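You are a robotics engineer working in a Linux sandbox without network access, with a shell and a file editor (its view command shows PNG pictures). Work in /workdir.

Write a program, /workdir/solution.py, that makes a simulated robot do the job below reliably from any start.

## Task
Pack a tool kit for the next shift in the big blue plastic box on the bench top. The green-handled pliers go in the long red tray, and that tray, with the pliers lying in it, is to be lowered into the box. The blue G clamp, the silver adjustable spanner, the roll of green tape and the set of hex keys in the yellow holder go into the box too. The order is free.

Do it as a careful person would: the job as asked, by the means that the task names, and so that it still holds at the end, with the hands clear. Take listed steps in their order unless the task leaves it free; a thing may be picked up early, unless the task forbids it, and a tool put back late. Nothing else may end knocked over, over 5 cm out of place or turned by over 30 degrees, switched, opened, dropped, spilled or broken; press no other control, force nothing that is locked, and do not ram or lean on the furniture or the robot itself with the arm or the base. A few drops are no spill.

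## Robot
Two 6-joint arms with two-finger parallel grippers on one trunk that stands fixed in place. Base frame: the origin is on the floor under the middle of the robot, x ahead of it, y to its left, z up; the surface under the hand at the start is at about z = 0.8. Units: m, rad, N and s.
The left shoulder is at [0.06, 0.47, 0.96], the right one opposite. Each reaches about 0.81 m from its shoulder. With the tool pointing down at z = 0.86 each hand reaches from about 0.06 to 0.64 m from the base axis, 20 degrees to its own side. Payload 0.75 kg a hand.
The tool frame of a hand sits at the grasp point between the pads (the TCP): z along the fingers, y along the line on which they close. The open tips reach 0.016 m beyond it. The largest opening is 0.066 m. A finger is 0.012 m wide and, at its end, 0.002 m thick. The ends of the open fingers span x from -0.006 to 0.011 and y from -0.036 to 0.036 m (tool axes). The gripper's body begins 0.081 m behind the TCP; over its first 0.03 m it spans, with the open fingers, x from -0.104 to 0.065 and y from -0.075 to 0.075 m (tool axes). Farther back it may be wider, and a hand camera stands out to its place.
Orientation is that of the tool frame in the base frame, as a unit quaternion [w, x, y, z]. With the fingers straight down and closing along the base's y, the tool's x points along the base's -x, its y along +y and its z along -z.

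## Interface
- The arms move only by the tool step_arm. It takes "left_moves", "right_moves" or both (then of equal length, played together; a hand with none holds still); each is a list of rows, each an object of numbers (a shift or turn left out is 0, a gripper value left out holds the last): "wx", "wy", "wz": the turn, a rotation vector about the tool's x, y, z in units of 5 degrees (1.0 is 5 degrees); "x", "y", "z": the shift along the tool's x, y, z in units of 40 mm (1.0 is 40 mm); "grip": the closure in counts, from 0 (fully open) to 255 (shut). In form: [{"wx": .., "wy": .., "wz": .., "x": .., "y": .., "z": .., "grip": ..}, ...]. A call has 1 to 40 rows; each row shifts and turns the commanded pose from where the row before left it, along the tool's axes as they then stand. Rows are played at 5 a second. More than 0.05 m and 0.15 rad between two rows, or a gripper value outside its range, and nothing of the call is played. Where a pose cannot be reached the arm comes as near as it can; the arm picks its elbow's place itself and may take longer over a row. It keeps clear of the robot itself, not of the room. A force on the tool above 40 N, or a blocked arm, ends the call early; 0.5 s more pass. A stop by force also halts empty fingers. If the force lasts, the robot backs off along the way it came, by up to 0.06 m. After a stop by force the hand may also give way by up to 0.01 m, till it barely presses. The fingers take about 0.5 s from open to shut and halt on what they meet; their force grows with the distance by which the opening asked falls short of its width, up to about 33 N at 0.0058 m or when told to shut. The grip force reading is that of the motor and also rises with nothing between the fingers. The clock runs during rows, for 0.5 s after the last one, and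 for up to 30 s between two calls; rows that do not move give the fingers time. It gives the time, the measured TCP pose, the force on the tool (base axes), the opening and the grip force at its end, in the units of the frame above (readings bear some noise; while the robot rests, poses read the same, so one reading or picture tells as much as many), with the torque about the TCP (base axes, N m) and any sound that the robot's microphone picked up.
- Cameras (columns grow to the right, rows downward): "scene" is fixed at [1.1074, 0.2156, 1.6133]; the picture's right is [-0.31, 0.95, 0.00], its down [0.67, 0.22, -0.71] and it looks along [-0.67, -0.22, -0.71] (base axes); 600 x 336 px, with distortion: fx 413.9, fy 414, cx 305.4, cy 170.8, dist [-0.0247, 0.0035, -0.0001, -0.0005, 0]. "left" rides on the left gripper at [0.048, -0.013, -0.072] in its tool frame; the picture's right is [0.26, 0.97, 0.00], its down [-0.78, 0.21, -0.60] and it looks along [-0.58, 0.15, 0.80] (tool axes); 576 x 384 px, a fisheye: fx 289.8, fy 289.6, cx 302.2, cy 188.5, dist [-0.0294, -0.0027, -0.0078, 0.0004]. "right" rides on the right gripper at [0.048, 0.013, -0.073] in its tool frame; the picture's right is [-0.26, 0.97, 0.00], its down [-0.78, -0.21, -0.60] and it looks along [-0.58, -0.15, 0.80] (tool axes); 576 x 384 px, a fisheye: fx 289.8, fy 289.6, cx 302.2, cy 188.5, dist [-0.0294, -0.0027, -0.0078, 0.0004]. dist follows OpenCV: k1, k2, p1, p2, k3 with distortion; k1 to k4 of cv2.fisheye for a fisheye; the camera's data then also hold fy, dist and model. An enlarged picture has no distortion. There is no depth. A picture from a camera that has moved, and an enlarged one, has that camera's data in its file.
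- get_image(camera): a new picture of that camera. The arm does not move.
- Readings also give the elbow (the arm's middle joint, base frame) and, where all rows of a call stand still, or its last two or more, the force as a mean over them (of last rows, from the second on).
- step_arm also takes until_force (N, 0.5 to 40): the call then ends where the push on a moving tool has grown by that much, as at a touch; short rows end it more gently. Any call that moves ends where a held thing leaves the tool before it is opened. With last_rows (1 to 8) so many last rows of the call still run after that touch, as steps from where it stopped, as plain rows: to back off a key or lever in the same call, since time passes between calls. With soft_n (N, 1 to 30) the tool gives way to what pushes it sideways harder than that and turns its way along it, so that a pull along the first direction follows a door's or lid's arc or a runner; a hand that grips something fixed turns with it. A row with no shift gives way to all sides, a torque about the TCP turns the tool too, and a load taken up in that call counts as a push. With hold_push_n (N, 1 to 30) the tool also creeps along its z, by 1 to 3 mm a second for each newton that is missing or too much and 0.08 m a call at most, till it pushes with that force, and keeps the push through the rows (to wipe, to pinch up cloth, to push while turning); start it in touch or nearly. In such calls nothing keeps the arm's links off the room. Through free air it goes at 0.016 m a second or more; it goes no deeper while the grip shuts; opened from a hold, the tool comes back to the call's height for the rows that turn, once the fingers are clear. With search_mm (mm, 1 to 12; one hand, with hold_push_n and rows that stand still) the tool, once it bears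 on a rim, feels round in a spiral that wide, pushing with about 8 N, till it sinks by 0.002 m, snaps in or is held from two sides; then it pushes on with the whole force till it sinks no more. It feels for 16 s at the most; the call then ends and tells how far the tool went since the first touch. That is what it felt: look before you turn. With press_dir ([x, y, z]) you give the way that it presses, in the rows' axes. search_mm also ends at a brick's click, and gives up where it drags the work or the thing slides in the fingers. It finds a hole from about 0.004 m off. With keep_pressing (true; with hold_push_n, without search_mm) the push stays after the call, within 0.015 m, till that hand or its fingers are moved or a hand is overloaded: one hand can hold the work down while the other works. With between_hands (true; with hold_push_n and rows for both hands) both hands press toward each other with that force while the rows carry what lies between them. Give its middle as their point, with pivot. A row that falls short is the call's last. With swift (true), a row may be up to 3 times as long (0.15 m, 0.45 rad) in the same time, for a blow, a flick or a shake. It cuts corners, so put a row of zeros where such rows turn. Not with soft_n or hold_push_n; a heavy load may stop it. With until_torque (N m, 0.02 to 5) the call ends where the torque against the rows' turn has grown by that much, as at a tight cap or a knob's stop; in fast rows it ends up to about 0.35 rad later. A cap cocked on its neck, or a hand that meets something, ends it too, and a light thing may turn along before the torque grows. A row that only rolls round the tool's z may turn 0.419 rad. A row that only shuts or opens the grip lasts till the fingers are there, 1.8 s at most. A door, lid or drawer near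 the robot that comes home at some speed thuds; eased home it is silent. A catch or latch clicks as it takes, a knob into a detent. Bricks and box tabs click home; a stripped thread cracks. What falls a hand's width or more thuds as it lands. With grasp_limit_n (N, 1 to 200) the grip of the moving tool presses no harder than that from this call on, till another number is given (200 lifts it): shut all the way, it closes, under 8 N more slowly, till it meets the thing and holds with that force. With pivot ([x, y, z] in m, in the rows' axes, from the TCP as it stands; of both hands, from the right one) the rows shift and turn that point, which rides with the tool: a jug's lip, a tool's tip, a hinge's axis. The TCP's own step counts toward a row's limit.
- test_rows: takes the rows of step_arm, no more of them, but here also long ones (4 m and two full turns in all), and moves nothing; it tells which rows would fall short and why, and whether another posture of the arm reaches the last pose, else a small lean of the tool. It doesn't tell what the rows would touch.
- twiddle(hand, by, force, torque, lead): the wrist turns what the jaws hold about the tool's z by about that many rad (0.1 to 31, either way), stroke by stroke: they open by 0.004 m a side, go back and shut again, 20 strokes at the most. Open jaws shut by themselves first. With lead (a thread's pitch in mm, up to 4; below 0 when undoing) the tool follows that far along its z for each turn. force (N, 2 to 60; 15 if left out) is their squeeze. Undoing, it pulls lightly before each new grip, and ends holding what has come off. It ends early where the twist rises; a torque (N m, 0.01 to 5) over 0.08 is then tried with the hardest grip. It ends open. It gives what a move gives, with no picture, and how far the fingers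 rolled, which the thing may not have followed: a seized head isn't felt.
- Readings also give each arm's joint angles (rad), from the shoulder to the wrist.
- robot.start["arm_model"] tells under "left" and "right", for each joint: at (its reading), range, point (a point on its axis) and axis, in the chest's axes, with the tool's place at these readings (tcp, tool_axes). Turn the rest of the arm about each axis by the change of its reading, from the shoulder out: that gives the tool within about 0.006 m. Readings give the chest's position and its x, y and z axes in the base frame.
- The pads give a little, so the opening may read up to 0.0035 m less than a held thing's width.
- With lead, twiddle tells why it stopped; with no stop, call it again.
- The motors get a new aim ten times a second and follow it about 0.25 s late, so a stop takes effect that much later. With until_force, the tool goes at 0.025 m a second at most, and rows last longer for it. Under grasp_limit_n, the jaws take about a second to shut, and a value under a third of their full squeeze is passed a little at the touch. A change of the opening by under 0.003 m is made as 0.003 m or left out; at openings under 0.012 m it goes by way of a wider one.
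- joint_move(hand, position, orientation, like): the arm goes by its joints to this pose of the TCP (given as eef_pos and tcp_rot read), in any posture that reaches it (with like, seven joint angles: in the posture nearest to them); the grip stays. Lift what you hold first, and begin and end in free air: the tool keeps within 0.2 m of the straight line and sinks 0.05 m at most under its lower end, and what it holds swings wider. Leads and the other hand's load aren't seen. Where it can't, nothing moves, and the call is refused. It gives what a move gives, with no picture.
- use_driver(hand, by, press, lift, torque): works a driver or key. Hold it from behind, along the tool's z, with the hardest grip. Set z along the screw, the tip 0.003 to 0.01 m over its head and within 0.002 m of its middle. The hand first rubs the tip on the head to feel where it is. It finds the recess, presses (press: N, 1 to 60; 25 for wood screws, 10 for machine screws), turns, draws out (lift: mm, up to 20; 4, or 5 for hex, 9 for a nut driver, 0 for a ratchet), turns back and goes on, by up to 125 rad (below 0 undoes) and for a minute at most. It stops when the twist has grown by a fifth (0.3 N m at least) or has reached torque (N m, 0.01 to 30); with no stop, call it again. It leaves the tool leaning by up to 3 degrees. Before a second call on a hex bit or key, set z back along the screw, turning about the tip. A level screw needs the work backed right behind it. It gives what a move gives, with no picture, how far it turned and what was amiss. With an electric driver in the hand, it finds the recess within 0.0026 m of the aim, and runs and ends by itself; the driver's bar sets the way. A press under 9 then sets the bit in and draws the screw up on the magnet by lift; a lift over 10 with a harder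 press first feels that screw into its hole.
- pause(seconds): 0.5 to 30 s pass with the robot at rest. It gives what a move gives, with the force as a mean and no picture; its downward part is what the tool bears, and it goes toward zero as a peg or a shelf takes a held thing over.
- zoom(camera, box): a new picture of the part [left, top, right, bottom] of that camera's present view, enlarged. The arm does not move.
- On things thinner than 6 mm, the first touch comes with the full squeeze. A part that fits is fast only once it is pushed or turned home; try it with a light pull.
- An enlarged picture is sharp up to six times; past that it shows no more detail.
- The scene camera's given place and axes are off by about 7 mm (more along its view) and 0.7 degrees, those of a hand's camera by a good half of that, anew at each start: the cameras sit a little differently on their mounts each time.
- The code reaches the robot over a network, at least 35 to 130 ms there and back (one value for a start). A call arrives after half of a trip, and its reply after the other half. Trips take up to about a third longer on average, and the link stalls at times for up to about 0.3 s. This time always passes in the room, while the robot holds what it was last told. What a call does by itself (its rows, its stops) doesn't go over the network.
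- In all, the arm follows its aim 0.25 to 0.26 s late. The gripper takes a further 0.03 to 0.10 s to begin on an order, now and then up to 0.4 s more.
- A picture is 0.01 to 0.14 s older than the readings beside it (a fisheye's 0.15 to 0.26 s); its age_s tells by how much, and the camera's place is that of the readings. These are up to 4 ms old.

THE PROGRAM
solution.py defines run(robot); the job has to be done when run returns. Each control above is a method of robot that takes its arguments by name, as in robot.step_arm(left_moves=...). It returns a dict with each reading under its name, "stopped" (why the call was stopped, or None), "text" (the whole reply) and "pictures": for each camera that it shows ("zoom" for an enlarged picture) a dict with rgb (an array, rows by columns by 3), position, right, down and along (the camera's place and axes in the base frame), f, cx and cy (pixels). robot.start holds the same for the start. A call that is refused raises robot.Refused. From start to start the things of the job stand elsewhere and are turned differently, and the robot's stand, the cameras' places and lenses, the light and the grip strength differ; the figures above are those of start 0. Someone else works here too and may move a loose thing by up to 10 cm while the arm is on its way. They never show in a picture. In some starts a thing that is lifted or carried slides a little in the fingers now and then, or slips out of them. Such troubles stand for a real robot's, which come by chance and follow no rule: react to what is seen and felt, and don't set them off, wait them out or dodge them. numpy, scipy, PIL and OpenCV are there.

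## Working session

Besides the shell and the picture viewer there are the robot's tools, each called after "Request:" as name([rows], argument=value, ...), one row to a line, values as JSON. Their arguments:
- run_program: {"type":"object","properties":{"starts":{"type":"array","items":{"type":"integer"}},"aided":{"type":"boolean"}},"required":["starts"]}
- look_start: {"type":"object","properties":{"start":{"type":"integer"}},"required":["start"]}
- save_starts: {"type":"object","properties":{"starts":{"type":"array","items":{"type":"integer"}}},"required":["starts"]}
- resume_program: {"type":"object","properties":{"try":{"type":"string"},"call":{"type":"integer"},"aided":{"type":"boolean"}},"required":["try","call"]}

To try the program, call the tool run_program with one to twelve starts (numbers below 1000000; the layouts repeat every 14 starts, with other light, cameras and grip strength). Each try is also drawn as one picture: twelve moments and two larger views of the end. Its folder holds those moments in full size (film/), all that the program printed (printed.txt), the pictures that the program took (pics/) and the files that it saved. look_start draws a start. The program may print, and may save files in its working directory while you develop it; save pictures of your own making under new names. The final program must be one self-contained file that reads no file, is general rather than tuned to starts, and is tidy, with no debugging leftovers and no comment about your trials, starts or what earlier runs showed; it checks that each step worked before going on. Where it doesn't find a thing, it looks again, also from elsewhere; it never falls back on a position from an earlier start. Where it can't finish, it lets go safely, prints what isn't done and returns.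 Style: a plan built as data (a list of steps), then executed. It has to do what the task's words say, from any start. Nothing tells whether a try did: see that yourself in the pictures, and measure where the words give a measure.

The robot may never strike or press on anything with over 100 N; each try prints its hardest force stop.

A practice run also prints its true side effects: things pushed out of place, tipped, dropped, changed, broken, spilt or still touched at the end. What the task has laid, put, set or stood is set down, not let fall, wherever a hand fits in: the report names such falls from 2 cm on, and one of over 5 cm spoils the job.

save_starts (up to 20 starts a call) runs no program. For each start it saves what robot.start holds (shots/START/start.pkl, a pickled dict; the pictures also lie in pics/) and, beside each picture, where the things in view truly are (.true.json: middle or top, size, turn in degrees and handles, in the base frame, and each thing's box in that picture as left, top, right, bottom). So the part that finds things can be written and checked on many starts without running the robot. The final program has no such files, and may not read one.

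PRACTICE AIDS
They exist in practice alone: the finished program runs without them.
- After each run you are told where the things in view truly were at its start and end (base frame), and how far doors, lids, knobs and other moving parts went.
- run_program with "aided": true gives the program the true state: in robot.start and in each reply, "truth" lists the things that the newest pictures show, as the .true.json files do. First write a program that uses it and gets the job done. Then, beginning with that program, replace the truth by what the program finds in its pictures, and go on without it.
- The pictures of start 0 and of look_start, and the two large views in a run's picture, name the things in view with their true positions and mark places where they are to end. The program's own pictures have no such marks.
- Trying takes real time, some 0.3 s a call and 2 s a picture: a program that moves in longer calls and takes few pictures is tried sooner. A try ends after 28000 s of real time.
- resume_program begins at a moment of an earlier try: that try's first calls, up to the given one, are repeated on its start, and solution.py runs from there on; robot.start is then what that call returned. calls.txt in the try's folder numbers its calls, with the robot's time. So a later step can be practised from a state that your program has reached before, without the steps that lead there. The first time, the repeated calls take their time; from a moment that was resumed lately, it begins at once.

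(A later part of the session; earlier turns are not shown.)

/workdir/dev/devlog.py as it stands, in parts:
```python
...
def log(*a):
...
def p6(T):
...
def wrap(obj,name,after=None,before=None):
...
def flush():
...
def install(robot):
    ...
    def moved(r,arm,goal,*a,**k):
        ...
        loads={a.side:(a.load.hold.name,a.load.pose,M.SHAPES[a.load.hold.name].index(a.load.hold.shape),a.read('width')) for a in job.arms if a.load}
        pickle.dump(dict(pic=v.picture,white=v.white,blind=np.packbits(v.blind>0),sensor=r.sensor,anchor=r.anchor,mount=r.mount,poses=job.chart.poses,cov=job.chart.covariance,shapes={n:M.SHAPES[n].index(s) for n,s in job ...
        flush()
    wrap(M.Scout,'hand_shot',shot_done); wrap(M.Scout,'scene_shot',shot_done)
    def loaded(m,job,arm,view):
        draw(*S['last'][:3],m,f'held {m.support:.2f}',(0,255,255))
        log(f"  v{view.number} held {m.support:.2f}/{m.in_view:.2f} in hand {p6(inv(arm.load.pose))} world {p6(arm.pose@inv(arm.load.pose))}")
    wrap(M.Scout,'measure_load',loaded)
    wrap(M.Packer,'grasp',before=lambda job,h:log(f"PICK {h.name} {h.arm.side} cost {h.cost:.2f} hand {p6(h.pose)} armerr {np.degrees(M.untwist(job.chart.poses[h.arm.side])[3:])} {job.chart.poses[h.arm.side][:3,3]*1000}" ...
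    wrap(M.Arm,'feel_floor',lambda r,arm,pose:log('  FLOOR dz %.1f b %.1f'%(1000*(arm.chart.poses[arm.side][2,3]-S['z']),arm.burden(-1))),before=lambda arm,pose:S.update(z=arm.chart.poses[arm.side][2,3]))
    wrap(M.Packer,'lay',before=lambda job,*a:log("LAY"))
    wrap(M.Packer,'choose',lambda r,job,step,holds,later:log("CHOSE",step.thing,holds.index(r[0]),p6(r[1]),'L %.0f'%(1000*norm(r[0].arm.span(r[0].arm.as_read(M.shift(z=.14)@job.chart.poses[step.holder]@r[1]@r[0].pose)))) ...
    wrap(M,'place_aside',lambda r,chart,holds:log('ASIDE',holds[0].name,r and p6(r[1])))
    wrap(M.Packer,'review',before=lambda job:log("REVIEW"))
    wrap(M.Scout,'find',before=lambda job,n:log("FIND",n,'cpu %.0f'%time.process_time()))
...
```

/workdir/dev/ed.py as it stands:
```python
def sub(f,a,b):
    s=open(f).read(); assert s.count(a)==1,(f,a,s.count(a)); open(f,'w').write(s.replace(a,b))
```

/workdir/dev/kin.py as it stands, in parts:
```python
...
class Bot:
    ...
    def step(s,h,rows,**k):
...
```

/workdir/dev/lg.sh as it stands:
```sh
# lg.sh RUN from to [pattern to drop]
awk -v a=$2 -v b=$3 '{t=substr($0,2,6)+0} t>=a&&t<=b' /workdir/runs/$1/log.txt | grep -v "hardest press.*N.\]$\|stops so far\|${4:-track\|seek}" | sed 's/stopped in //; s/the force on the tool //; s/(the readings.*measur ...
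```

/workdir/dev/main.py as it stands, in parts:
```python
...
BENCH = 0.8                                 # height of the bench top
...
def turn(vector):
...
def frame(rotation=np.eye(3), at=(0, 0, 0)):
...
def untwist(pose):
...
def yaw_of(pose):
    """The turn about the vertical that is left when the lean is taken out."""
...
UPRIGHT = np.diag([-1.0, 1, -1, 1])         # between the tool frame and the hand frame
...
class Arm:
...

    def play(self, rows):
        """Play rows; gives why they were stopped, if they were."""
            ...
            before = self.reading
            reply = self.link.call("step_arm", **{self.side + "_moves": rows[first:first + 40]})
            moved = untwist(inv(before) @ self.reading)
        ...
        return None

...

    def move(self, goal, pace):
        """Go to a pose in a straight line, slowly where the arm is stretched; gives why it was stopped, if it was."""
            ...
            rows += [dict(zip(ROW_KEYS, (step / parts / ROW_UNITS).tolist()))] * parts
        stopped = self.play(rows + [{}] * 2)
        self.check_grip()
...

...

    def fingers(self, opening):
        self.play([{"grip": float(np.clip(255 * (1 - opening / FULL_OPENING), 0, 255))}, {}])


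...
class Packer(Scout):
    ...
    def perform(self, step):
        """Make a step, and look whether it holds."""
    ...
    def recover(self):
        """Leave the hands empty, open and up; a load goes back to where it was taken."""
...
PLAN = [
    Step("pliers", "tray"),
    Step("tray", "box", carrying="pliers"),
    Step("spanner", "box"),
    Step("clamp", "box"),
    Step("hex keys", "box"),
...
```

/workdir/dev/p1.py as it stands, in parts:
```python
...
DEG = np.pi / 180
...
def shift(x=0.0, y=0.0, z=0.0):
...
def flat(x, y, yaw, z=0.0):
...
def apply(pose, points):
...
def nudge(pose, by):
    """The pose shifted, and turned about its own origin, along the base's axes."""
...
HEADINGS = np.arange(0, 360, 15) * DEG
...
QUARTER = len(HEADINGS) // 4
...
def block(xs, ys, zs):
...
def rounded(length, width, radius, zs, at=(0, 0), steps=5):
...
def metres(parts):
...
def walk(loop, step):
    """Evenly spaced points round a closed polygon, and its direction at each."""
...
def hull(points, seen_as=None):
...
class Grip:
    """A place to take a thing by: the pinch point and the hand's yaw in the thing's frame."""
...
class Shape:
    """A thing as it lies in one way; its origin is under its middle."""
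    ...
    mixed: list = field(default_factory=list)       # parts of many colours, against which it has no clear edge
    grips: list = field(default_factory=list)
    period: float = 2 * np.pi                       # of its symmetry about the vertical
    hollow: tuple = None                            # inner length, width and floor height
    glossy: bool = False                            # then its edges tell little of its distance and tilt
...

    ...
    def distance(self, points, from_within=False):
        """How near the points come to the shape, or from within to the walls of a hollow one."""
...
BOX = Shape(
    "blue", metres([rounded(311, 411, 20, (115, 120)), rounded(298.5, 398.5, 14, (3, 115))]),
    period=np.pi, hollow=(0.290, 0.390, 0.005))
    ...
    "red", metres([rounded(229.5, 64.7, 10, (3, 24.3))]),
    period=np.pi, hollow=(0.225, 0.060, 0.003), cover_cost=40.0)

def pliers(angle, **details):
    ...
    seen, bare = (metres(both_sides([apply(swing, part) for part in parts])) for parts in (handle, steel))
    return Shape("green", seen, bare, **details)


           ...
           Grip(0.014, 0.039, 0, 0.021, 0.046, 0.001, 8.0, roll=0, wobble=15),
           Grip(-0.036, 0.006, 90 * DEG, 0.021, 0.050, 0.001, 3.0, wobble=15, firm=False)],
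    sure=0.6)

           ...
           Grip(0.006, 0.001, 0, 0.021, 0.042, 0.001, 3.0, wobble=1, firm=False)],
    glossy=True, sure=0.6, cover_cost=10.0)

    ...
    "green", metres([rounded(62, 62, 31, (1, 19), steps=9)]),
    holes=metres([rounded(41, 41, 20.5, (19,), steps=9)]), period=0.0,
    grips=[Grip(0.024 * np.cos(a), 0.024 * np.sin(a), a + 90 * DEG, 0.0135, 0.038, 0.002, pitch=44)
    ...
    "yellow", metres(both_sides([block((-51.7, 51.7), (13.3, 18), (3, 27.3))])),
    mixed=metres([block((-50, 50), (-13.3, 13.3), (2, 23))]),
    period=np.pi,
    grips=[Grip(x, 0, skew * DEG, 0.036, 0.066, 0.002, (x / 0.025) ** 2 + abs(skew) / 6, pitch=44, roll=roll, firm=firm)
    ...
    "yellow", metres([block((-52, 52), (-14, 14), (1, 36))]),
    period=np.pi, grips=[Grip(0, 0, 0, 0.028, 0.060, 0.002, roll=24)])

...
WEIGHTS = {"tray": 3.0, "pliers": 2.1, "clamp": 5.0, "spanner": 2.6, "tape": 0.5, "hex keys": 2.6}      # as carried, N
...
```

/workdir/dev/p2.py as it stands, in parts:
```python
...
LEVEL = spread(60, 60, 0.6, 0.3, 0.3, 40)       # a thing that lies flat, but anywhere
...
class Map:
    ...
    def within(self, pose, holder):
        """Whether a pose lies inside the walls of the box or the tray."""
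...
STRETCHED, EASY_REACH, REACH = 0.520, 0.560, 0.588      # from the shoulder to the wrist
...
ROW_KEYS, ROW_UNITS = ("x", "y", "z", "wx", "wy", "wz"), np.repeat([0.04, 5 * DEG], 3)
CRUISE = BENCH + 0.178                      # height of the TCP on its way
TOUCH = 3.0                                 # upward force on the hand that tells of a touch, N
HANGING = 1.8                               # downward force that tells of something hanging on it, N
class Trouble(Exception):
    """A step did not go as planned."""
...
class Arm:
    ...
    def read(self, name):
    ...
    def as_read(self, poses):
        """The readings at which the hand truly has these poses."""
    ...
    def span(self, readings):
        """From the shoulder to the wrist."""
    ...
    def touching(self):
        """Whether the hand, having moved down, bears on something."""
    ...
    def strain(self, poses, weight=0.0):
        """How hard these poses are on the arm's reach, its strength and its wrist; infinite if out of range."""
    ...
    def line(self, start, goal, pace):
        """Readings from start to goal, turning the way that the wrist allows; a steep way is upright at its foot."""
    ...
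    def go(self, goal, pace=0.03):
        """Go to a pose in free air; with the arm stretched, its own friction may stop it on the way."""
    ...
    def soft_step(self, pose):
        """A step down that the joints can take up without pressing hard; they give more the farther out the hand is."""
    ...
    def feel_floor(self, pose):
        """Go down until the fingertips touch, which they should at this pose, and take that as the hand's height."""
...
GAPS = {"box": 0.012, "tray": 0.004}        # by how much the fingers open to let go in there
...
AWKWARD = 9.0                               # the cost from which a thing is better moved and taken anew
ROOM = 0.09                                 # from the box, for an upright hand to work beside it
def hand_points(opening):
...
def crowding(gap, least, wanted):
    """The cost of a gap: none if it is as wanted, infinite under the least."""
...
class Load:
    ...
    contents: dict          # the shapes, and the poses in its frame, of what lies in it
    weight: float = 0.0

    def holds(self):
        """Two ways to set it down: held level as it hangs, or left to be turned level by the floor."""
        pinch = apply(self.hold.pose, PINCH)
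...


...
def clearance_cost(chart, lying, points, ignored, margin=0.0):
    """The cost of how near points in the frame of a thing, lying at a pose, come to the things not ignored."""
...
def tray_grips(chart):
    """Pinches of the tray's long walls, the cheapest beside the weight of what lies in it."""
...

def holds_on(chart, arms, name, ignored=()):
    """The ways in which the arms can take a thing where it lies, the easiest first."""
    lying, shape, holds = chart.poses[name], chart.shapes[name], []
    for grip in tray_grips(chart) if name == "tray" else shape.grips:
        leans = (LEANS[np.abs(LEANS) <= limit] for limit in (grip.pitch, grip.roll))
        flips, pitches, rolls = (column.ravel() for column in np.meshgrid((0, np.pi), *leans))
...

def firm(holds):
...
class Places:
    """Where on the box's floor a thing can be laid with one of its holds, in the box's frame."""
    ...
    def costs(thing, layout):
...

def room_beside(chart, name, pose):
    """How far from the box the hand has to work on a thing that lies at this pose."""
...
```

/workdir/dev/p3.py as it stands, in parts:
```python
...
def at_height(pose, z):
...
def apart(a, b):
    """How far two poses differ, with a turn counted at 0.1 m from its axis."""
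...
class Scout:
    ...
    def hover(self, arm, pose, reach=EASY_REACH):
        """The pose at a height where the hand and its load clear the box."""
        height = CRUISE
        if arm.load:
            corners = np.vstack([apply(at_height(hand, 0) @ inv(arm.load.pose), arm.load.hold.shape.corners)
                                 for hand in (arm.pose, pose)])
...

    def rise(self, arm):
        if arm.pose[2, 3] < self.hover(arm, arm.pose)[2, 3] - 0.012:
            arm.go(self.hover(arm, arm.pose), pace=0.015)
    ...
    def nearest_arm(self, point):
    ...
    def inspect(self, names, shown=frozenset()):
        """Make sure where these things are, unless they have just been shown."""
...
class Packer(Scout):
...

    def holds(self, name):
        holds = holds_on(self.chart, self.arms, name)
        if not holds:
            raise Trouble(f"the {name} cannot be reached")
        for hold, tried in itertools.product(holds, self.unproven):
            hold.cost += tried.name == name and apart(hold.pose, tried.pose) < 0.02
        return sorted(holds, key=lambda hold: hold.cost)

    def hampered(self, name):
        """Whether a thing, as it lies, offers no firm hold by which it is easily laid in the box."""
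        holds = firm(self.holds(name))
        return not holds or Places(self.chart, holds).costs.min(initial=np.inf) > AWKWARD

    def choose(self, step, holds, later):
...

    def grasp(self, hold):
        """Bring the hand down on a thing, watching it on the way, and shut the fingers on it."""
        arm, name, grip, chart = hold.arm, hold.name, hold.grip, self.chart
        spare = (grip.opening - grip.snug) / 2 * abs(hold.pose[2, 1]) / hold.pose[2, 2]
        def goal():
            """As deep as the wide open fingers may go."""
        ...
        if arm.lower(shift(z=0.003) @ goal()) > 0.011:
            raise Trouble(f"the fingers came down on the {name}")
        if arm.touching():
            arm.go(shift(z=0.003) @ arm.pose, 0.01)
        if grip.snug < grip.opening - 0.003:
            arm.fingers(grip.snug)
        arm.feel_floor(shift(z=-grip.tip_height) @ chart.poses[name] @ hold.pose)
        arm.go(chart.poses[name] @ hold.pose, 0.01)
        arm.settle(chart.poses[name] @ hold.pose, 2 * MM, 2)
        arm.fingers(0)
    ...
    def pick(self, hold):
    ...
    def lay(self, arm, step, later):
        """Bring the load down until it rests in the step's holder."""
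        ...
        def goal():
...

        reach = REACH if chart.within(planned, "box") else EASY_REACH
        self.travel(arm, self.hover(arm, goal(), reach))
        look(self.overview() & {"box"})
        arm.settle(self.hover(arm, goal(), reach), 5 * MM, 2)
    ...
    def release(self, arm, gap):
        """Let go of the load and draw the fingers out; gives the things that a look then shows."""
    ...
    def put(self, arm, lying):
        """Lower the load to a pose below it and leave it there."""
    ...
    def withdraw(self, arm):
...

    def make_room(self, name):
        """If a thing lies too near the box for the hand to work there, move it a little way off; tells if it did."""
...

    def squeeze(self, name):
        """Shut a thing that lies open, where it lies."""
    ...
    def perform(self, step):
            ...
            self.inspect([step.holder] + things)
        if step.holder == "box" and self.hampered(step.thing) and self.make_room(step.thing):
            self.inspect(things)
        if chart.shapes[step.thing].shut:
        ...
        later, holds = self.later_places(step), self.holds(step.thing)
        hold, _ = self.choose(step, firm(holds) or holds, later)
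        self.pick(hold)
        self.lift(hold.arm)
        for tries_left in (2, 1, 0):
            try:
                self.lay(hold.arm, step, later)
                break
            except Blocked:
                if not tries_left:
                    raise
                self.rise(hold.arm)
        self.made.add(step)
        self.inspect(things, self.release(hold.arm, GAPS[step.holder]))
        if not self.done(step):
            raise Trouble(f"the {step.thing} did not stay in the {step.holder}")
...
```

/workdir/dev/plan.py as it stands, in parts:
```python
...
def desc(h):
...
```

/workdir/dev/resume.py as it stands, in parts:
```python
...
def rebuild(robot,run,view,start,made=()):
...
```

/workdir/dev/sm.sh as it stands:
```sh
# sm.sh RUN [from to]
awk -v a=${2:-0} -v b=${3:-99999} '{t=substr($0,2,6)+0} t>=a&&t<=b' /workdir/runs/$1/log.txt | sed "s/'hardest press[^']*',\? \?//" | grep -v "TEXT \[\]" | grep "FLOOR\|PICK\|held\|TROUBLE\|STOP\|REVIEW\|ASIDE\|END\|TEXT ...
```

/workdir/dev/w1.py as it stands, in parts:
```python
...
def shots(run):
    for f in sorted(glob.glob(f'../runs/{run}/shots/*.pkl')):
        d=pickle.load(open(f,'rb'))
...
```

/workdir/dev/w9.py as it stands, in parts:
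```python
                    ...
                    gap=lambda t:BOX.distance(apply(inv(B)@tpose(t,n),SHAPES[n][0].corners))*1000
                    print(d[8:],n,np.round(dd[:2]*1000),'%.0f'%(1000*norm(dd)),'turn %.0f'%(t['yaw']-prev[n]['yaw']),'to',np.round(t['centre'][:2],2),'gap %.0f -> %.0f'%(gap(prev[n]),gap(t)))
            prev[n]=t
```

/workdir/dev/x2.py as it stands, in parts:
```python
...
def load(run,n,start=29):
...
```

```bash
cd /workdir/dev; python y4.py 38; sh lg.sh 038_start99 128 150 | cut -c1-170; sh lg.sh 030_start57 128 150 | cut -c1-170 | grep -A4 "grip 255"; sh sm.sh 038_start106 | grep -A6 "PICK spanner" | head -12;  sh sm.sh 038_start99 | grep -A3 "ASIDE hex" | head -12
```

```text
38:102 spanner slipped dt 2.2 z 818 moved 9 tilt 0 z 0.808
38:106 spanner slipped dt 13.6 z 978 moved 233 tilt 0 z 0.808
38:99 pliers slipped dt 6.3 z 857 moved 71 tilt 179 z 0.808
[ 128.2]    #81 l3 F [1 0 7] w 66.1 -> (307.6 432.2 888.8 | 0.2 0.2 yaw -1.7) miss [-0.3 -0.5 -0.8] 0.4 L292 b-0.4/-15.5
[ 129.4]    #82 l3 F [ 2 -1  8] w 66.1 -> (307.6 432.1 883.8 | 0.1 0.2 yaw -1.7) miss [ 0.1  0.2 -0.3] 0.3 L289 b-0.8/-15.9
[ 130.6]    #83 l3 F [2 2 7] w 66.1 -> (307.6 432.1 878.8 | 0.1 0.2 yaw -1.6) miss [-0.2  0.5  0.6] 0.2 L286 b-1.1/-16.2
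[ 131.8]    #84 l3 F [1 1 9] w 66.1 -> (307.6 432.0 873.7 | 0.1 0.2 yaw -1.6) miss [-0.2  0.2 -0.2] 0.4 L284 b-0.5/-15.7
[ 132.9]    #85 l3 F [ 2 -1  8] w 66.1 -> (307.6 432.0 868.7 | 0.1 0.2 yaw -1.6) miss [ 0.1 -0.3  0. ] 0.2 L283 b-0.7/-15.8
[ 134.1]    #86 l3 F [ 1 -1  7] w 66.1 -> (307.6 432.0 863.6 | 0.1 0.2 yaw -1.6) miss [-0.1 -0.6 -0.6] 0.2 L281 b-1.4/-16.5
[ 135.3]    #87 l3 F [ 2 -1  7] w 66.1 -> (307.6 432.0 858.6 | 0.1 0.2 yaw -1.5) miss [-0.7  0.1  0.5] 0.3 L280 b-0.8/-15.9
[ 137.9]    #90 l3 F [1 0 8] w 66.1 -> (306.3 431.9 848.6 | 0.1 0.2 yaw -1.5) miss [0.  0.1 0.7] 0.1 L277 b-0.6/-15.7
[ 139.1]    #91 l3 F [ 2 -1  9] w 66.1 -> (306.4 431.9 844.6 | 0.0 0.2 yaw -1.4) miss [ 0.5  0.1 -0.6] 0.1 L276 b-0.7/-15.8
[ 140.3]    #92 l3 F [2 1 8] w 66.1 -> (306.4 431.9 840.0 | 0.1 0.2 yaw -1.4) miss [0.3 0.2 0.6] 0.2 L275 b-0.9/-16.0
[ 141.5]    #93 l3 F [2 1 8] w 66.1 -> (306.3 431.9 835.4 | 0.1 0.2 yaw -1.4) miss [ 0.   0.2 -0.4] 0.2 L273 b-0.9/-16.0
[ 142.7]    #94 l3 F [2 1 8] w 66.1 -> (306.3 431.9 830.8 | 0.1 0.2 yaw -1.4) miss [ 0.5 -0.3 -0. ] 0.2 L273 b-0.8/-15.9
[ 143.9]    #95 l3 F [3 0 8] w 66.1 -> (306.3 431.9 826.2 | 0.1 0.2 yaw -1.5) miss [-0.5 -0.6  0.1] 0.3 L270 b-1.3/-16.4
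[ 145.1]    #96 l3 F [ 2 -1  8] w 66.1 -> (306.3 431.9 821.6 | 0.1 0.2 yaw -1.5) miss [-0.3 -0.   0.3] 0.3 L270 b-0.6/-15.7
[ 146.3]    #97 l2 F [ 2 -1  6] w 54.9 grip 43 gf 0.1
[ 147.4]    #98 l3 F [ 1 -1  8] w 54.9 -> (306.3 431.9 818.5 | 0.1 0.2 yaw -1.5) miss [-0.4  0.5 -0.2] 0.2 L269 b-0.9/-16.0
[ 148.6]    #99 l3 F [3 1 8] w 54.9 -> (306.3 431.9 816.3 | 0.1 0.2 yaw -1.5) miss [-0.1 -0.2  0.2] 0.3 L268 b-0.9/-16.0
[ 149.8]    #100 l3 F [-6  1 14] w 54.9 -> (306.3 431.9 814.2 | 0.1 0.2 yaw -1.5) miss [-0.2 -0.1  1.7] 0.4 L268 b-9.0/-24.1
[ 149.8]   FLOOR dz -0.4 b -9.0
[ 231.9] PICK spanner right cost 0.09 hand (5.6 1.0 18.3 | 0.0 -12.0 yaw 180.0) 
[ 261.2] FLOOR dz -3.1 b -4.7
[ 263.8] #176 r2 F [9 1 0] w 21.2 grip 255 gf 20.9
[ 267.0] v39 held 0.86/0.54 in hand (2.3 0.9 -19.9 | 0.5 -13.5 yaw 179.6) w 0.7 -1.4 yaw 176.7)
[ 271.0] v40 held 0.59/0.52 in hand (1.9 0.9 -20.3 | 0.3 -11.4 yaw 179.1) w 0.5 0.8 yaw 176.3)
[ 277.4] TEXT ['row 18 (right hand): the held thing left the tool
[ 277.4] TROUBLE the spanner slipped out of the fingers
[ 673.7] ASIDE hex keys (651.1 365.9 799.9 | -0.1 -0.1 yaw 3.2)
[ 673.7] PICK hex keys left cost 16.60 hand (34.2 1.7 22.7 | -7.1 -32.1 yaw -2.3) 
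[ 691.7] TROUBLE the hex keys did not show where expected
[ 709.9] TROUBLE the hex keys cannot be reached
```

View /workdir/runs/038_start106/film.png

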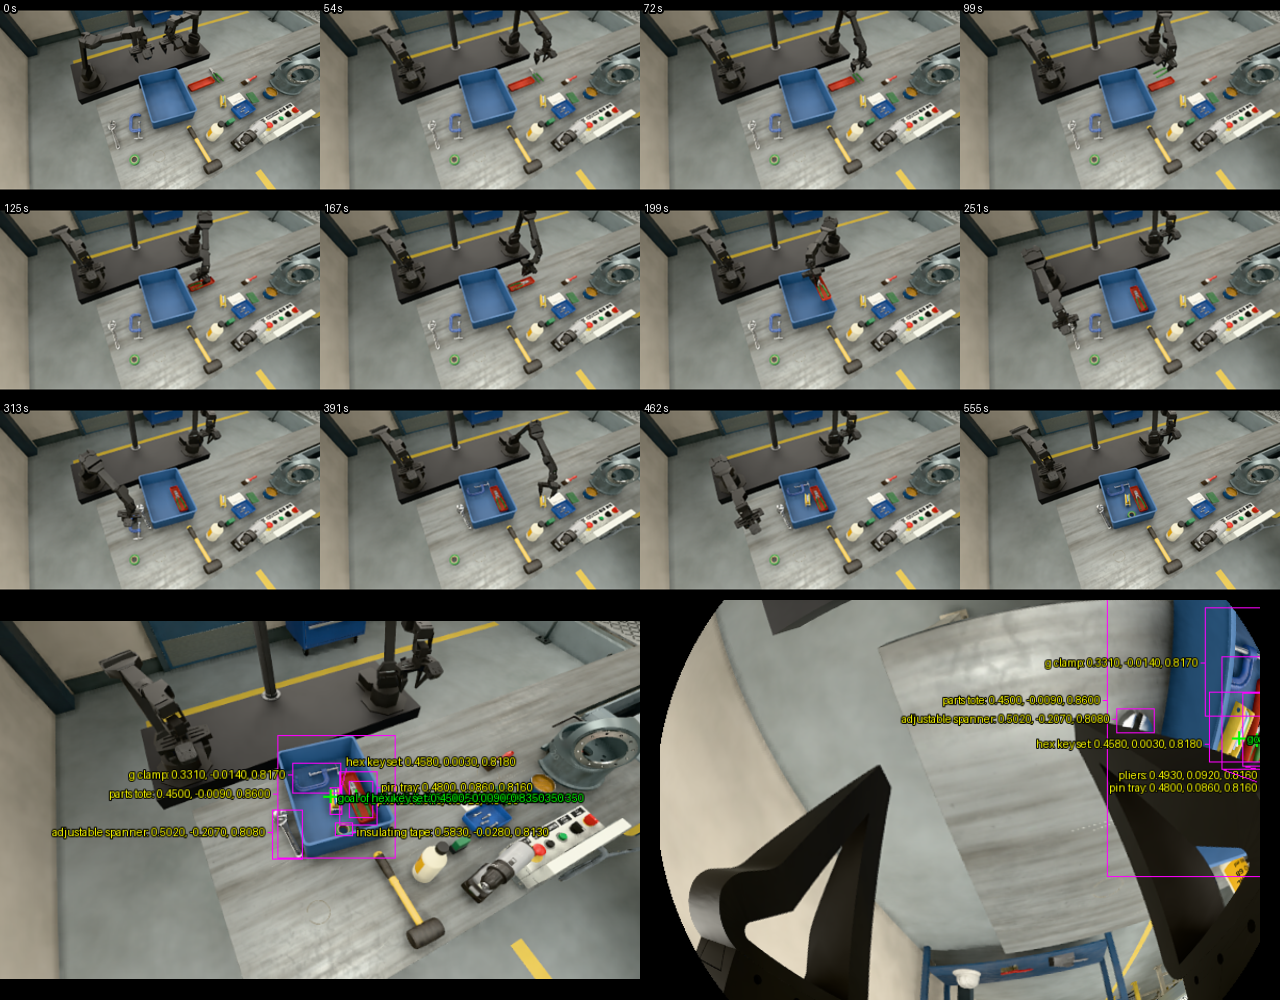

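```bash
cd /workdir/dev; cp p1.py p1.bak; cp p2.py p2.bak; cp p3.py p3.bak; cat plan2.py; cat x2.py; python - <<'E'
from ed import sub
sub('p1.py','''    grips: list = field(default_factory=list)
    period''','''    grips: list = field(default_factory=list)
    spots: list = field(default_factory=list)       # where shut fingertips can bear on it or in it, to slide it
    period''')
sub('p1.py','''    period=np.pi, hollow=(0.225, 0.060, 0.003), cover_cost=40.0)''','''    spots=[(x, 0, 0.003) for x in (0, 0.095, -0.095)], period=np.pi, hollow=(0.225, 0.060, 0.003), cover_cost=40.0)''')
sub('p1.py','''    return Shape("green", seen, bare, **details)''','''    return Shape("green", seen, bare, spots=[(0.046, 0, 0.015)], **details)''')
sub('p1.py','''           Grip(-0.036, 0.006, 90 * DEG, 0.021, 0.050, 0.001, 3.0, wobble=15, firm=False)],
    sure=0.6)''','''           Grip(-0.036, 0.006, 90 * DEG, 0.021, 0.050, 0.001, 3.0, wobble=15, firm=False)],
    spots=[(0.04, 0, 0)], sure=0.6)''')
sub('p1.py','''    glossy=True, sure=0.6, cover_cost=10.0)''','''    spots=[(0.02, 0, 0.010), (-0.02, 0, 0.010)], glossy=True, sure=0.6, cover_cost=10.0)''')
sub('p1.py','''    holes=metres([rounded(41, 41, 20.5, (19,), steps=9)]), period=0.0,''','''    holes=metres([rounded(41, 41, 20.5, (19,), steps=9)]), spots=[(0, 0, 0)], period=0.0,''')
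sub('p1.py','''    mixed=metres([block((-50, 50), (-13.3, 13.3), (2, 23))]),
    period=np.pi,''','''    mixed=metres([block((-50, 50), (-13.3, 13.3), (2, 23))]),
    spots=[(x, 0, 0.023) for x in (0, 0.035, -0.035)], period=np.pi,''')
sub('p1.py','''    period=np.pi, grips=[Grip(0, 0, 0, 0.028, 0.060, 0.002, roll=24)])''','''    spots=[(0, 0, 0.036)], period=np.pi, grips=[Grip(0, 0, 0, 0.028, 0.060, 0.002, roll=24)])''')
sub('p2.py','''def holds_on(chart, arms, name, ignored=()):
    """The ways in which the arms can take a thing where it lies, the easiest first."""
    lying, shape, holds = chart.poses[name], chart.shapes[name], []
    for grip in tray_grips(chart) if name == "tray" else shape.grips:
''','''def touches(shape):
    """The shut fingertips on a shape's spots, turned every way."""
    return [Grip(x, y, yaw, 0, 0, z, abs(x) / 0.02, pitch=44, roll=24)
            for x, y, z in shape.spots for yaw in HEADINGS[:2 * QUARTER]]


def holds_on(chart, arms, name, ignored=(), grips=None):
    """The ways in which the arms can take a thing where it lies, the easiest first."""
    lying, shape, holds = chart.poses[name], chart.shapes[name], []
    if grips is None:
        grips = tray_grips(chart) if name == "tray" else shape.grips
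    for grip in grips:
''')
s=open('p2.py').read()
a=s.index('def room_beside(')
s=s[:a]+'''def room_beside(chart, arm, name, pose):
    """How far from the box the hand has to work on a thing at this pose; far out, it leans toward its shoulder."""
    spot = apply(pose, next(((grip.x, grip.y, 0) for grip in chart.shapes[name].grips), (0, 0, 0)))
    back = (arm.shoulder - spot) * [1, 1, 0]
    body = spot + 0.55 * back * max(0, 1 - 0.53 / norm(back))
    return BOX.distance(apply(inv(chart.poses["box"]), [spot, body]))


def place_aside(chart, holds, lift):
    """A hold, and a free pose on the bench close by, where the box is not in the hand's way; or None.

    The thing goes there so high over the bench; one that slides cannot be turned.
    """
    arm, name, shape = holds[0].arm, holds[0].name, holds[0].shape
    rim, _ = walk(hull(shape.corners) * [1, 1, 0], 0.008)
    steps, goals = np.arange(-13, 14) * 0.012, []
    for x, y, yaw in itertools.product(steps, steps, np.arange(-2, 3) * 15 * DEG if lift else [0]):
        lying = nudge(chart.poses[name], flat(x, y, yaw))
        cost = crowding(room_beside(chart, arm, name, lying), ROOM + 0.005, ROOM + 0.025)
        cost += norm([x, y, 0.1 * yaw]) / 0.03 + max(norm(lying[:2, 3] - arm.shoulder[:2]) - 0.6, 0) / 0.02
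        if np.isfinite(cost):
            way = [nudge(chart.poses[name], flat(x * share, y * share, yaw * share, lift)) for share in (0.3, 0.6, 1)]
            cost += 2 * clearance_cost(chart, lying, rim, {name}, 0.008)
            goals.append((cost + max(clearance_cost(chart, pose, rim, {name}) for pose in way) / 4, lying, way))
    options = []
    for (cost, lying, way), hold in itertools.product(sorted(goals, key=lambda goal: goal[0])[:15], holds[:15]):
        points = apply(hold.pose, hand_points(hold.grip.opening))
        cost += hold.cost + hold.arm.strain(shift(z=0.03) @ lying @ hold.pose, WEIGHTS[name])
        options.append((cost + max(clearance_cost(chart, pose, points, {name}) for pose in (*way, lying)), hold, lying))
    cost, hold, lying = min(options, key=lambda option: option[0], default=(np.inf, None, None))
    return (hold, lying) if np.isfinite(cost) else None
'''
open('p2.py','w').write(s)
E
```

```text
from plan import *
ims=[]; import os; ASIDE=os.environ.get("ASIDE")
for s in (map(int,sys.argv[1:]) if sys.argv[1:] else range(14)):
    job=setup(s); c=job.chart; out=[]; t=time.process_time()
    for step in PLAN:
        try:
            for n in ([step.holder] if step.holder=='tray' else [step.thing] if job.hampered(step.thing) else []):
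                if 0<room_beside(c,n,c.poses[n])<ROOM:
                    r=place_aside(c,holds_on(c,job.arms,n))
                    if not r: out.append('NO ASIDE '+n); continue
                    h,P=r; out.append(f'ASIDE {n} {desc(h)} {((P-c.poses[n])[:2,3]*1000).round()} {np.degrees(wrap(yaw_of(P)-yaw_of(c.poses[n]))):.0f}'); c.poses[n]=P
            hs=job.holds(step.thing); hs=firm(hs) or hs; hold,seat=job.choose(step,hs,job.later_places(step)); best=Places(c,hs).costs.min() if step.holder=='box' else 0
        except Trouble as e: out.append(str(e)); continue
        new=c.poses[step.holder]@flat(*seat[:2,3],yaw_of(seat),.003 if step.holder=='tray' else .005)
        P=c.poses[step.holder]@seat@hold.pose
        gap=BOX.distance(apply(inv(c.poses['box'])@P,hand_points(hold.grip.width+.012)),step.holder=='box')
        out.append(f"{step.thing[:4]}: {desc(hold)} L{norm(hold.arm.span(c.poses[step.thing]@hold.pose))*1000:.0f}/{norm(hold.arm.span(shift(z=.14)@P))*1000:.0f} D{100*hold.arm.duty(c.poses[step.thing]@hold.pose,WEIGHTS[step.thing]):.0f}/{100*hold.arm.duty(P,WEIGHTS[step.thing]):.0f} b{gap*1000:.0f} C{best:.1f}"+(f' TIP{np.degrees(np.arccos(min(1,seat[2,2]))):.0f}' if seat[2,2]<.999 and step.holder=='box' else ''))
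        if step.carrying: c.poses['pliers']=new@inv(c.poses['tray'])@c.poses['pliers']
        c.poses[step.thing]=new; job.made.add(step)
    print(s,' | '.join(out),all(map(job.done,PLAN)),'%.0fs'%(time.process_time()-t))
    im=np.full((300,240,3),255,np.uint8)
    for n in c.shapes:
        for part in c.shapes[n].parts:
            p=hull(apply(shift(*-c.poses['box'][:3,3])@c.poses[n],part)); cv2.polylines(im,[np.c_[120-p[:,1]*650,150-p[:,0]*650].astype(np.int32)],True,(0,0,0))
    ims.append(im)
tile(ims,7,f't{sys.argv[1]}.png')
import pickle,sys
from main import *
np.set_printoptions(suppress=True,precision=1,linewidth=200)
class R: pass
def load(run,n,start=29):
    d=pickle.load(open(f'../runs/{run}/shots/{n:03d}.pkl','rb'))
    r=R(); r.start=pickle.load(open(f'../shots/{start}/start.pkl','rb'))
    job=Packer(r,PLAN); c=job.chart
    c.poses=d['poses']; c.covariance=d['cov']; c.shapes={k:SHAPES[k][v] for k,v in d['shapes'].items()}
    return job,d
if __name__=='__main__':
    job,d=load('029_start29',76); c=job.chart
    print('box',c.poses['box'][:3,3],np.degrees(yaw_of(c.poses['box'])))
    for arm in job.arms:
        hs=holds_on(c,[arm],'clamp'); print(arm.side,len(hs))
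        for h in hs[:5]: print('  ',round(h.cost,1),h.grip.firm,h.pose[:3,3]*1000,np.degrees(untwist(h.pose)[3:]),arm.duty(arm.as_read(c.poses['clamp']@h.pose),5))
        for ign in (['box'],['spanner']):
            hs=holds_on(c,[arm],'clamp',ign); print('  ignoring',ign,len(hs),[round(h.cost,1) for h in hs[:3]],hs[0].grip.firm if hs else None)
```

```bash
cd /workdir/dev; python - <<'E'
from ed import sub
sub('p2.py','''sorted(goals, key=lambda goal: goal[0])[:15], holds[:15]):''','''sorted(goals, key=lambda goal: goal[0])[:15], holds[:40]):''')
sub('p2.py','''    weight: float = 0.0

    def holds(self):''','''    weight: float = 0.0
    low: bool = False       # whether it is carried low, with nothing to pass over

    def holds(self):''')
sub('p2.py','''CRUISE = BENCH + 0.178                      # height of the TCP on its way
''','''CRUISE, LOW = BENCH + 0.178, BENCH + 0.092  # height of the TCP on its way, over the box and beside it
''')
sub('p3.py','''        """The pose at a height where the hand and its load clear the box."""
        height = CRUISE
        if arm.load:
''','''        """The pose at a height where the hand and its load clear what is in their way."""
        height = CRUISE
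        if arm.load and arm.load.low:
            height = LOW
        elif arm.load:
''')
sub('p3.py','''    def rise(self, arm):
''','''    def clear_below(self, arm, goal):
        """Whether the hand and its load can go to a pose without rising over the box."""
        points = np.vstack([hand_points(arm.load.width), apply(inv(arm.load.pose), arm.load.hold.shape.corners)])
        way = arm.line(*(arm.as_read(at_height(pose, LOW)) for pose in (arm.pose, goal)), 0.015)
        way = (nudge(reading, self.chart.poses[arm.side]) for reading in way)
        return all(np.isfinite(clearance_cost(self.chart, pose, points, (), 0.015)) for pose in way)

    def rise(self, arm):
''')
sub('p3.py','''    def holds(self, name):
        holds = holds_on(self.chart, self.arms, name)
        if not holds:
            raise Trouble(f"the {name} cannot be reached")
        for hold, tried in itertools.product(holds, self.unproven):
            hold.cost += tried.name == name and apart(hold.pose, tried.pose) < 0.02
        return sorted(holds, key=lambda hold: hold.cost)

    def hampered(self, name):
        """Whether a thing, as it lies, offers no firm hold by which it is easily laid in the box."""
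        holds = firm(self.holds(name))
        return not holds or Places(self.chart, holds).costs.min(initial=np.inf) > AWKWARD
''','''    def ranked(self, name, grips=None):
        """The holds on a thing, with those put back that have failed before."""
        holds = holds_on(self.chart, self.arms, name, grips=grips)
        for hold, tried in itertools.product(holds, self.unproven):
            hold.cost += tried.name == name and apart(hold.pose, tried.pose) < 0.02
        return sorted(holds, key=lambda hold: hold.cost)

    def holds(self, name):
        holds = self.ranked(name)
        if not holds:
            raise Trouble(f"the {name} cannot be reached")
        return holds

    def hampered(self, step):
        """Whether a thing, as it lies, offers no firm hold, or none by which it is easily laid in the box."""
        holds = firm(self.ranked(step.thing))
        return not holds or step.holder == "box" and Places(self.chart, holds).costs.min(initial=np.inf) > AWKWARD
''')
sub('p3.py','''    def grasp(self, hold):
        """Bring the hand down on a thing, watching it on the way, and shut the fingers on it."""
        arm, name, grip, chart''','''    def approach(self, hold):
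        """Bring the hand down on a thing, watching it on the way."""
        arm, name, grip, chart''')
sub('p3.py','''            raise Trouble(f"the fingers came down on the {name}")
        if arm.touching():
''','''            raise Trouble(f"the fingers came down on the {name}")

    def grasp(self, hold):
        """Shut the fingers on a thing, with their tips just over what it lies on."""
        arm, name, grip, chart = hold.arm, hold.name, hold.grip, self.chart
        self.approach(hold)
        if arm.touching():
''')
s=open('p3.py').read()
a=s.index('    def make_room('); b=s.index('    def squeeze(')
s=s[:a]+'''    def carry(self, hold, lying):
        self.pick(hold)
        hold.arm.go(shift(z=0.04) @ lying @ hold.pose, pace=0.01)
        self.put(hold.arm, lying)

    def slide(self, hold, lying):
        """Draw a thing over the bench to a pose, with the shut fingertips bearing lightly on it."""
        arm = hold.arm
        self.approach(hold)
        arm.feel_floor(self.chart.poses[hold.name] @ hold.pose)
        arm.go(shift(z=-0.4 * arm.soft_step(arm.pose)) @ lying @ hold.pose, pace=0.006)
        self.chart.put(hold.name, hold.shape, lying, LEVEL)
        self.withdraw(arm)

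    def make_room(self, name):
        """If a thing lies too near the box for the hand to work there, move it a little way off; tells if it did."""
        chart, pose = self.chart, self.chart.poses[name]
        if chart.within(pose, "box") or room_beside(chart, self.nearest_arm(pose[:3, 3]), name, pose) > ROOM:
            return False
        for move, grips, lift in ((self.carry, None, 0.04), (self.slide, touches(chart.shapes[name]), 0)):
            holds = self.ranked(name, grips)
            choice = holds and place_aside(chart, holds, lift)
            if choice:
                move(*choice)
                return True
        return False

'''+s[b:]
open('p3.py','w').write(s)
sub('p3.py','''        if step.holder == "box" and self.hampered(step.thing) and self.make_room(step.thing):
''','''        if self.hampered(step) and self.make_room(step.thing):
''')
sub('p3.py','''        hold, _ = self.choose(step, firm(holds) or holds, later)
        self.pick(hold)
        self.lift(hold.arm)
        for tries_left in (2, 1, 0):
            try:
                self.lay(hold.arm, step, later)
                break
            except Blocked:
                if not tries_left:
                    raise
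                self.rise(hold.arm)
        self.made.add(step)
        self.inspect(things, self.release(hold.arm, GAPS[step.holder]))
''','''        hold, seat = self.choose(step, firm(holds) or holds, later)
        arm = hold.arm
        self.pick(hold)
        arm.load.low = step.holder == "tray" and self.clear_below(arm, chart.poses["tray"] @ seat @ hold.pose)
        self.lift(arm)
        for tries_left in (2, 1, 0):
            try:
                self.lay(arm, step, later)
                break
            except Blocked:
                arm.load.low = False
                if not tries_left:
                    raise
                self.rise(arm)
        self.made.add(step)
        self.inspect(things, self.release(arm, GAPS[step.holder]))
''')
sub('p3.py','''        reach = REACH if chart.within(planned, "box") else EASY_REACH
''','''        reach = REACH if chart.within(planned, "box") else EASY_REACH
        load.low = load.low and self.clear_below(arm, goal())
''')
sub('devlog.py',"lambda r,chart,holds:log('ASIDE',holds[0].name,r and p6(r[1]))","lambda r,chart,holds,lift:log('ASIDE',holds[0].name,lift,r and p6(r[1]))")
sub('devlog.py',"wrap(M.Packer,'grasp',","wrap(M.Packer,'approach',")
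sub('plan2.py',"""            for n in ([step.holder] if step.holder=='tray' else [step.thing] if job.hampered(step.thing) else []):
                if 0<room_beside(c,n,c.poses[n])<ROOM:
                    r=place_aside(c,holds_on(c,job.arms,n))
                    if not r: out.append('NO ASIDE '+n); continue
                    h,P=r; out.append(f'ASIDE {n} {desc(h)} {((P-c.poses[n])[:2,3]*1000).round()} {np.degrees(wrap(yaw_of(P)-yaw_of(c.poses[n]))):.0f}'); c.poses[n]=P
""","""            def moved(h,P,kind='ASIDE'):
                n=h.name; out.append(f'{kind} {n} {desc(h)} {((P-c.poses[n])[:2,3]*1000).round()} {np.degrees(wrap(yaw_of(P)-yaw_of(c.poses[n]))):.0f}'); c.poses[n]=P
            job.carry=moved; job.slide=lambda h,P:moved(h,P,'SLIDE')
            if step.holder=='tray': job.make_room('tray')
            if job.hampered(step) and not job.make_room(step.thing): out.append('HAMPERED')
""")
E
sh mk.sh; cat > y5.py <<'E'
from x2 import *
import time,glob
for run,name,start in (('038_start106','spanner',8),('038_start99','hex keys',1)):
    n=len(glob.glob(f'../runs/{run}/shots/*.pkl')); n=int(sorted(glob.glob(f'../runs/{run}/shots/*.pkl'))[-1][-7:-4])
    job,d=load(run,n,start); c=job.chart; t=time.process_time()
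    hs=job.ranked(name,touches(c.shapes[name])); print(name,len(hs),'%.1fs'%(time.process_time()-t))
    def show(h):
        P=c.poses[name]@h.pose; y=yaw_of(P); print('  ',h.arm.side,'c%.1f'%h.cost,'spot',h.grip.x,'yaw %.0f'%np.degrees(y),np.degrees(untwist(frame(turn([0,0,-y])@P[:3,:3]))[3:5]),'gap %.0f'%(1000*BOX.distance(apply(inv(c.poses['box'])@P,hand_points(0)))),'L %.0f'%(1000*norm(h.arm.span(h.arm.as_read(P)))))
    for h in hs[:4]: show(h)
    if hs:
        r=place_aside(c,hs,0); print('%.1fs'%(time.process_time()-t))
        if r: show(r[0]); print(c.poses[name][:2,3]*1000,r[1][:2,3]*1000); c.poses[name]=r[1]; print([(round(h.cost,1),h.grip.firm) for h in job.ranked(name)[:2]])
E
python y5.py
```

```text
spanner 790 5.1s
   right c1.8 spot 0.02 yaw 76 [  0.  -23.9] gap 21 L 444
   right c1.8 spot 0.02 yaw 61 [  0.  -31.9] gap 25 L 407
   right c1.9 spot 0.02 yaw 76 [  0.  -27.9] gap 23 L 435
   right c1.9 spot 0.02 yaw 76 [  0.  -31.9] gap 28 L 427
6.7s
   right c1.9 spot 0.02 yaw 61 [  0.  -27.9] gap 20 L 417
[ 496.8 -209.1] [ 472.8 -281.1]
[(np.float64(0.1), True), (np.float64(0.1), True)]
hex keys 0 2.1s
```

```bash
cd /workdir/dev; tail -1 ../runs/038_start106/calls.txt; ls ../runs/038_start106/shots | tail -1; tail -1 ../runs/038_start99/calls.txt; ls ../runs/038_start99/shots | tail -1
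cat > ../solution.py <<'E'
import sys; sys.path.insert(0,'/workdir/dev')
from resume import *
def run(robot):
    job=rebuild(robot,'038_start106',999,106,['pliers','tray','clamp','hex keys','tape'])
    try: job.perform(PLAN[2])
    except Trouble as t: print(t); job.recover()
    devlog.flush()
E
```

```text
382 555.3 s zoom
084.pkl
566 832.2 s zoom
115.pkl
```

Request:
save_starts(starts=[106,99])

```text
shots/106: start.pkl, pics/000_scene.true.json, pics/000_right.true.json, pics/000_left.true.json
shots/99: start.pkl, pics/000_scene.true.json, pics/000_right.true.json, pics/000_left.true.json
```

Request:
resume_program(try="038_start106", call=382, aided=true)

```text
start 106: the program ran to its end; ended at 604 s after 30 calls; force stops 0; side effects: adjustable spanner was dropped, not set down; adjustable spanner was let fall 15 cm into its place; picture: runs/040_start106/film.png
truly, at the start (base frame, m): pliers middle [0.401, 0.509, 0.808], turned 180.0 degrees; pin tray middle [0.435, 0.329, 0.812], turned -91.0 degrees; parts tote middle [0.45, -0.01, 0.86], turned -99.0 degrees; g clamp middle [0.547, -0.285, 0.813], turned 157.0 degrees; adjustable spanner middle [0.541, -0.437, 0.808], turned 177.0 degrees; insulating tape middle [0.754, -0.375, 0.809], turned -130.0 degrees; hex key set middle [0.65, 0.38, 0.814], turned -34.0 degrees
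truly, at the end (base frame, m): pliers middle [0.493, 0.092, 0.816], turned 172.0 degrees; pin tray middle [0.48, 0.086, 0.816], turned -8.0 degrees; parts tote middle [0.45, -0.009, 0.86], turned -99.0 degrees; g clamp middle [0.331, -0.014, 0.817], turned -98.0 degrees; adjustable spanner middle [0.503, -0.206, 0.808], turned -179.0 degrees; insulating tape middle [0.583, -0.028, 0.813], turned -97.0 degrees; hex key set middle [0.458, 0.003, 0.818], turned -24.0 degrees
the spanner cannot be reached
```

```bash
cd /workdir/dev; r=$(ls ../runs | grep start106 | tail -1); echo $r; sh lg.sh $r 0 9999 "track [bthcp]\|seek" | awk '/PICK spanner/{n++} n<2' | cut -c1-150
```

```text
040_start106
[ 556.5] FIND spanner cpu 1
[ 559.4]    #2 r11 F [-16 -10  -7] w 65.9 -> (445.3 -239.9 993.0 | 0.0 0.0 yaw 30.9) miss [ 0.1 -1.4 -4.9] 0.8 L509 b0.6/-11.9
[ 560.4]   v3 right track spanner 0.82/1.00 ok (497.4 -208.9 799.8 | 0.1 -0.1 yaw -179.0) err [-4.6 -1.9 -0.2] yaw -0.0
[ 560.4] ASIDE spanner 0 (497.4 -292.9 799.8 | 0.1 -0.1 yaw -179.0)
[ 560.4] PICK spanner right cost 1.79 hand (20.6 2.1 27.9 | 0.0 -24.0 yaw -105.0) armerr [ 0.8  0.5 -1.2] [-4.7 -1.6 -0.1]
[ 568.5]    #5 r2 F [-15  -9  -6] w 0.0 grip 255 gf 16.4
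[ 571.1]    #6 r10 F [-17  -6  -3] w 0.0 -> (476.9 -211.2 978.0 | 0.0 -23.9 yaw 76.0) miss [ 0.5 -0.2 -0.8] 0.3 L485 b0.6/-12.1
[ 571.1]   v4 scene track spanner 0.71/0.88 ok (498.5 -208.4 799.8 | 0.1 -0.1 yaw -178.7) err [-3.5 -1.4 -0.2] yaw 0.3
[ 572.6]   v5 right track spanner 0.71/0.38 ok (499.1 -209.0 799.8 | 0.1 -0.1 yaw -178.7) err [-2.9 -2.  -0.2] yaw 0.3
[ 574.5]    #10 r4 F [3 1 7] w 0.0 -> (477.8 -211.5 965.1 | -0.1 -24.7 yaw 75.7) miss [ 0.7 -0.1  1.4] 0.3 L482 b0.3/-12.3
[ 575.9]    #11 r4 F [4 2 7] w 0.0 -> (478.0 -211.5 951.2 | -0.1 -24.6 yaw 75.8) miss [-0.1 -1.  -0.2] 0.2 L476 b0.0/-12.6
[ 577.2]    #12 r4 F [4 1 7] w 0.0 -> (478.1 -211.5 937.3 | -0.1 -24.5 yaw 75.9) miss [0.7 0.6 0.6] 0.2 L472 b0.0/-12.6
[ 578.6]    #13 r4 F [4 2 6] w 0.0 -> (478.3 -211.4 923.4 | -0.0 -24.4 yaw 75.9) miss [-0.7  0.1 -0.2] 0.3 L466 b0.6/-12.0
[ 580.0]    #14 r4 F [4 3 6] w 0.0 -> (478.4 -211.4 909.4 | -0.0 -24.3 yaw 76.0) miss [-1.1  0.8 -0.2] 0.7 L463 b0.4/-12.2
[ 581.4]    #15 r4 F [5 2 6] w 0.0 -> (478.4 -211.4 895.5 | -0.0 -24.1 yaw 76.1) miss [-0.5  0.4 -0.1] 0.3 L460 b0.2/-12.4
[ 582.7]    #16 r4 F [4 1 6] w 0.0 -> (478.5 -211.4 881.6 | 0.0 -24.0 yaw 76.2) miss [ 0.4 -0.1 -0.9] 0.2 L458 b0.6/-12.0
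[ 584.1]    #17 r4 F [4 1 6] w 0.0 -> (478.5 -211.4 867.7 | 0.0 -23.9 yaw 76.2) miss [ 0.3 -1.1  0.9] 0.3 L455 b0.2/-12.4
[ 585.2]   v6 right track spanner 0.84/0.89 ok (495.9 -207.8 799.8 | 0.1 -0.0 yaw -179.8) err [-6.1 -0.8 -0.2] yaw -0.8
[ 586.8]    #20 r3 F [5 2 6] w 0.0 -> (475.4 -209.9 857.7 | 0.0 -23.9 yaw 75.2) miss [-0.2  1.1  0.5] 0.5 L448 b0.6/-12.0
[ 588.1]    #21 r4 F [5 2 5] w 0.0 -> (475.3 -209.7 844.4 | 0.0 -23.9 yaw 75.4) miss [ 0.2  0.1 -1.1] 0.2 L445 b0.1/-12.5
[ 589.5]    #22 r4 F [0 1 6] w 0.0 -> (475.4 -209.9 830.7 | 0.0 -23.9 yaw 75.2) miss [-1.1 -0.4 -1. ] 0.4 L443 b0.2/-12.5
[ 590.7]    #23 r3 F [7 2 9] w 0.0 -> (475.4 -209.9 826.6 | 0.0 -23.9 yaw 75.2) miss [ 1.5 -0.1  2.7] 0.4 L443 b-2.4/-15.0
[ 591.9]    #24 r3 F [ 4  0 14] w 0.0 -> (475.4 -209.9 823.6 | 0.0 -23.9 yaw 75.2) miss [2.2 0.9 5.4] 0.9 L442 b-6.7/-19.4
[ 591.9]   FLOOR dz -1.4 b -6.7
[ 595.9]    #25 r17 F [15  4 -7] w 0.0 -> (476.9 -295.2 821.9 | 0.0 -23.9 yaw 76.0) miss [0.9 1.4 5. ] 0.9 L417 b12.5/-0.4
[ 599.0]    #26 r13 F [ -1   0 -10] w 0.0 -> (477.8 -293.8 978.0 | -0.4 -24.6 yaw 76.4) miss [-0.3 -0.9  0.5] 0.4 L460 b11.7/-1.2
[ 600.4]    #27 r2 F [ 2  1 -6] w 65.5 grip 0 gf 0.1
[ 600.4] FIND spanner cpu 9
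[ 603.2]    #28 r11 F [-16  -7  -6] w 65.5 -> (441.8 -315.4 993.0 | 0.0 0.0 yaw 22.1) miss [-0.5 -0.1 -1.5] 0.4 L474 b0.5/-12.4
[ 604.2]   v7 right track spanner 0.18/1.00 FAIL (497.4 -292.9 799.8 | 0.1 -0.1 yaw -179.0) err [ -5.6 -86.9  -0.2] yaw -0.0
[ 604.2]   v7 adopt spanner (497.1 -207.9 800.0 | 0.0 -0.0 yaw -179.2) err [-5.9 -1.9 -0. ] yaw -0.2
[ 604.2] TROUBLE the spanner cannot be reached
```

```bash
cd /workdir/dev; python - <<'E'
from ed import sub
sub('p2.py','''    def play(self, rows):''','''    def play(self, rows, **manner):''')
sub('p2.py','''**{self.side + "_moves": rows[first:first + 40]})''','''**{self.side + "_moves": rows[first:first + 40]}, **manner)''')
sub('p2.py','''    def move(self, goal, pace):''','''    def move(self, goal, pace, **manner):''')
sub('p2.py','''        stopped = self.play(rows + [{}] * 2)''','''        stopped = self.play(rows + [{}] * 2, **manner)''')
sub('p2.py','''    def fingers(self, opening):''','''    def wipe(self, goal):
        """Go to a pose while bearing down on what the fingertips touch."""
        self.move(goal, 0.005, hold_push_n=5, press_dir=(-(self.reading @ UPRIGHT)[2, :3]).tolist())

    def fingers(self, opening):''')
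sub('p3.py','''        arm.go(shift(z=-0.4 * arm.soft_step(arm.pose)) @ lying @ hold.pose, pace=0.006)
''','''        arm.wipe(shift(z=-0.006) @ lying @ hold.pose)
''')
E
cat p1.py p2.py p3.py > main.py
```

```text
(no output)
```

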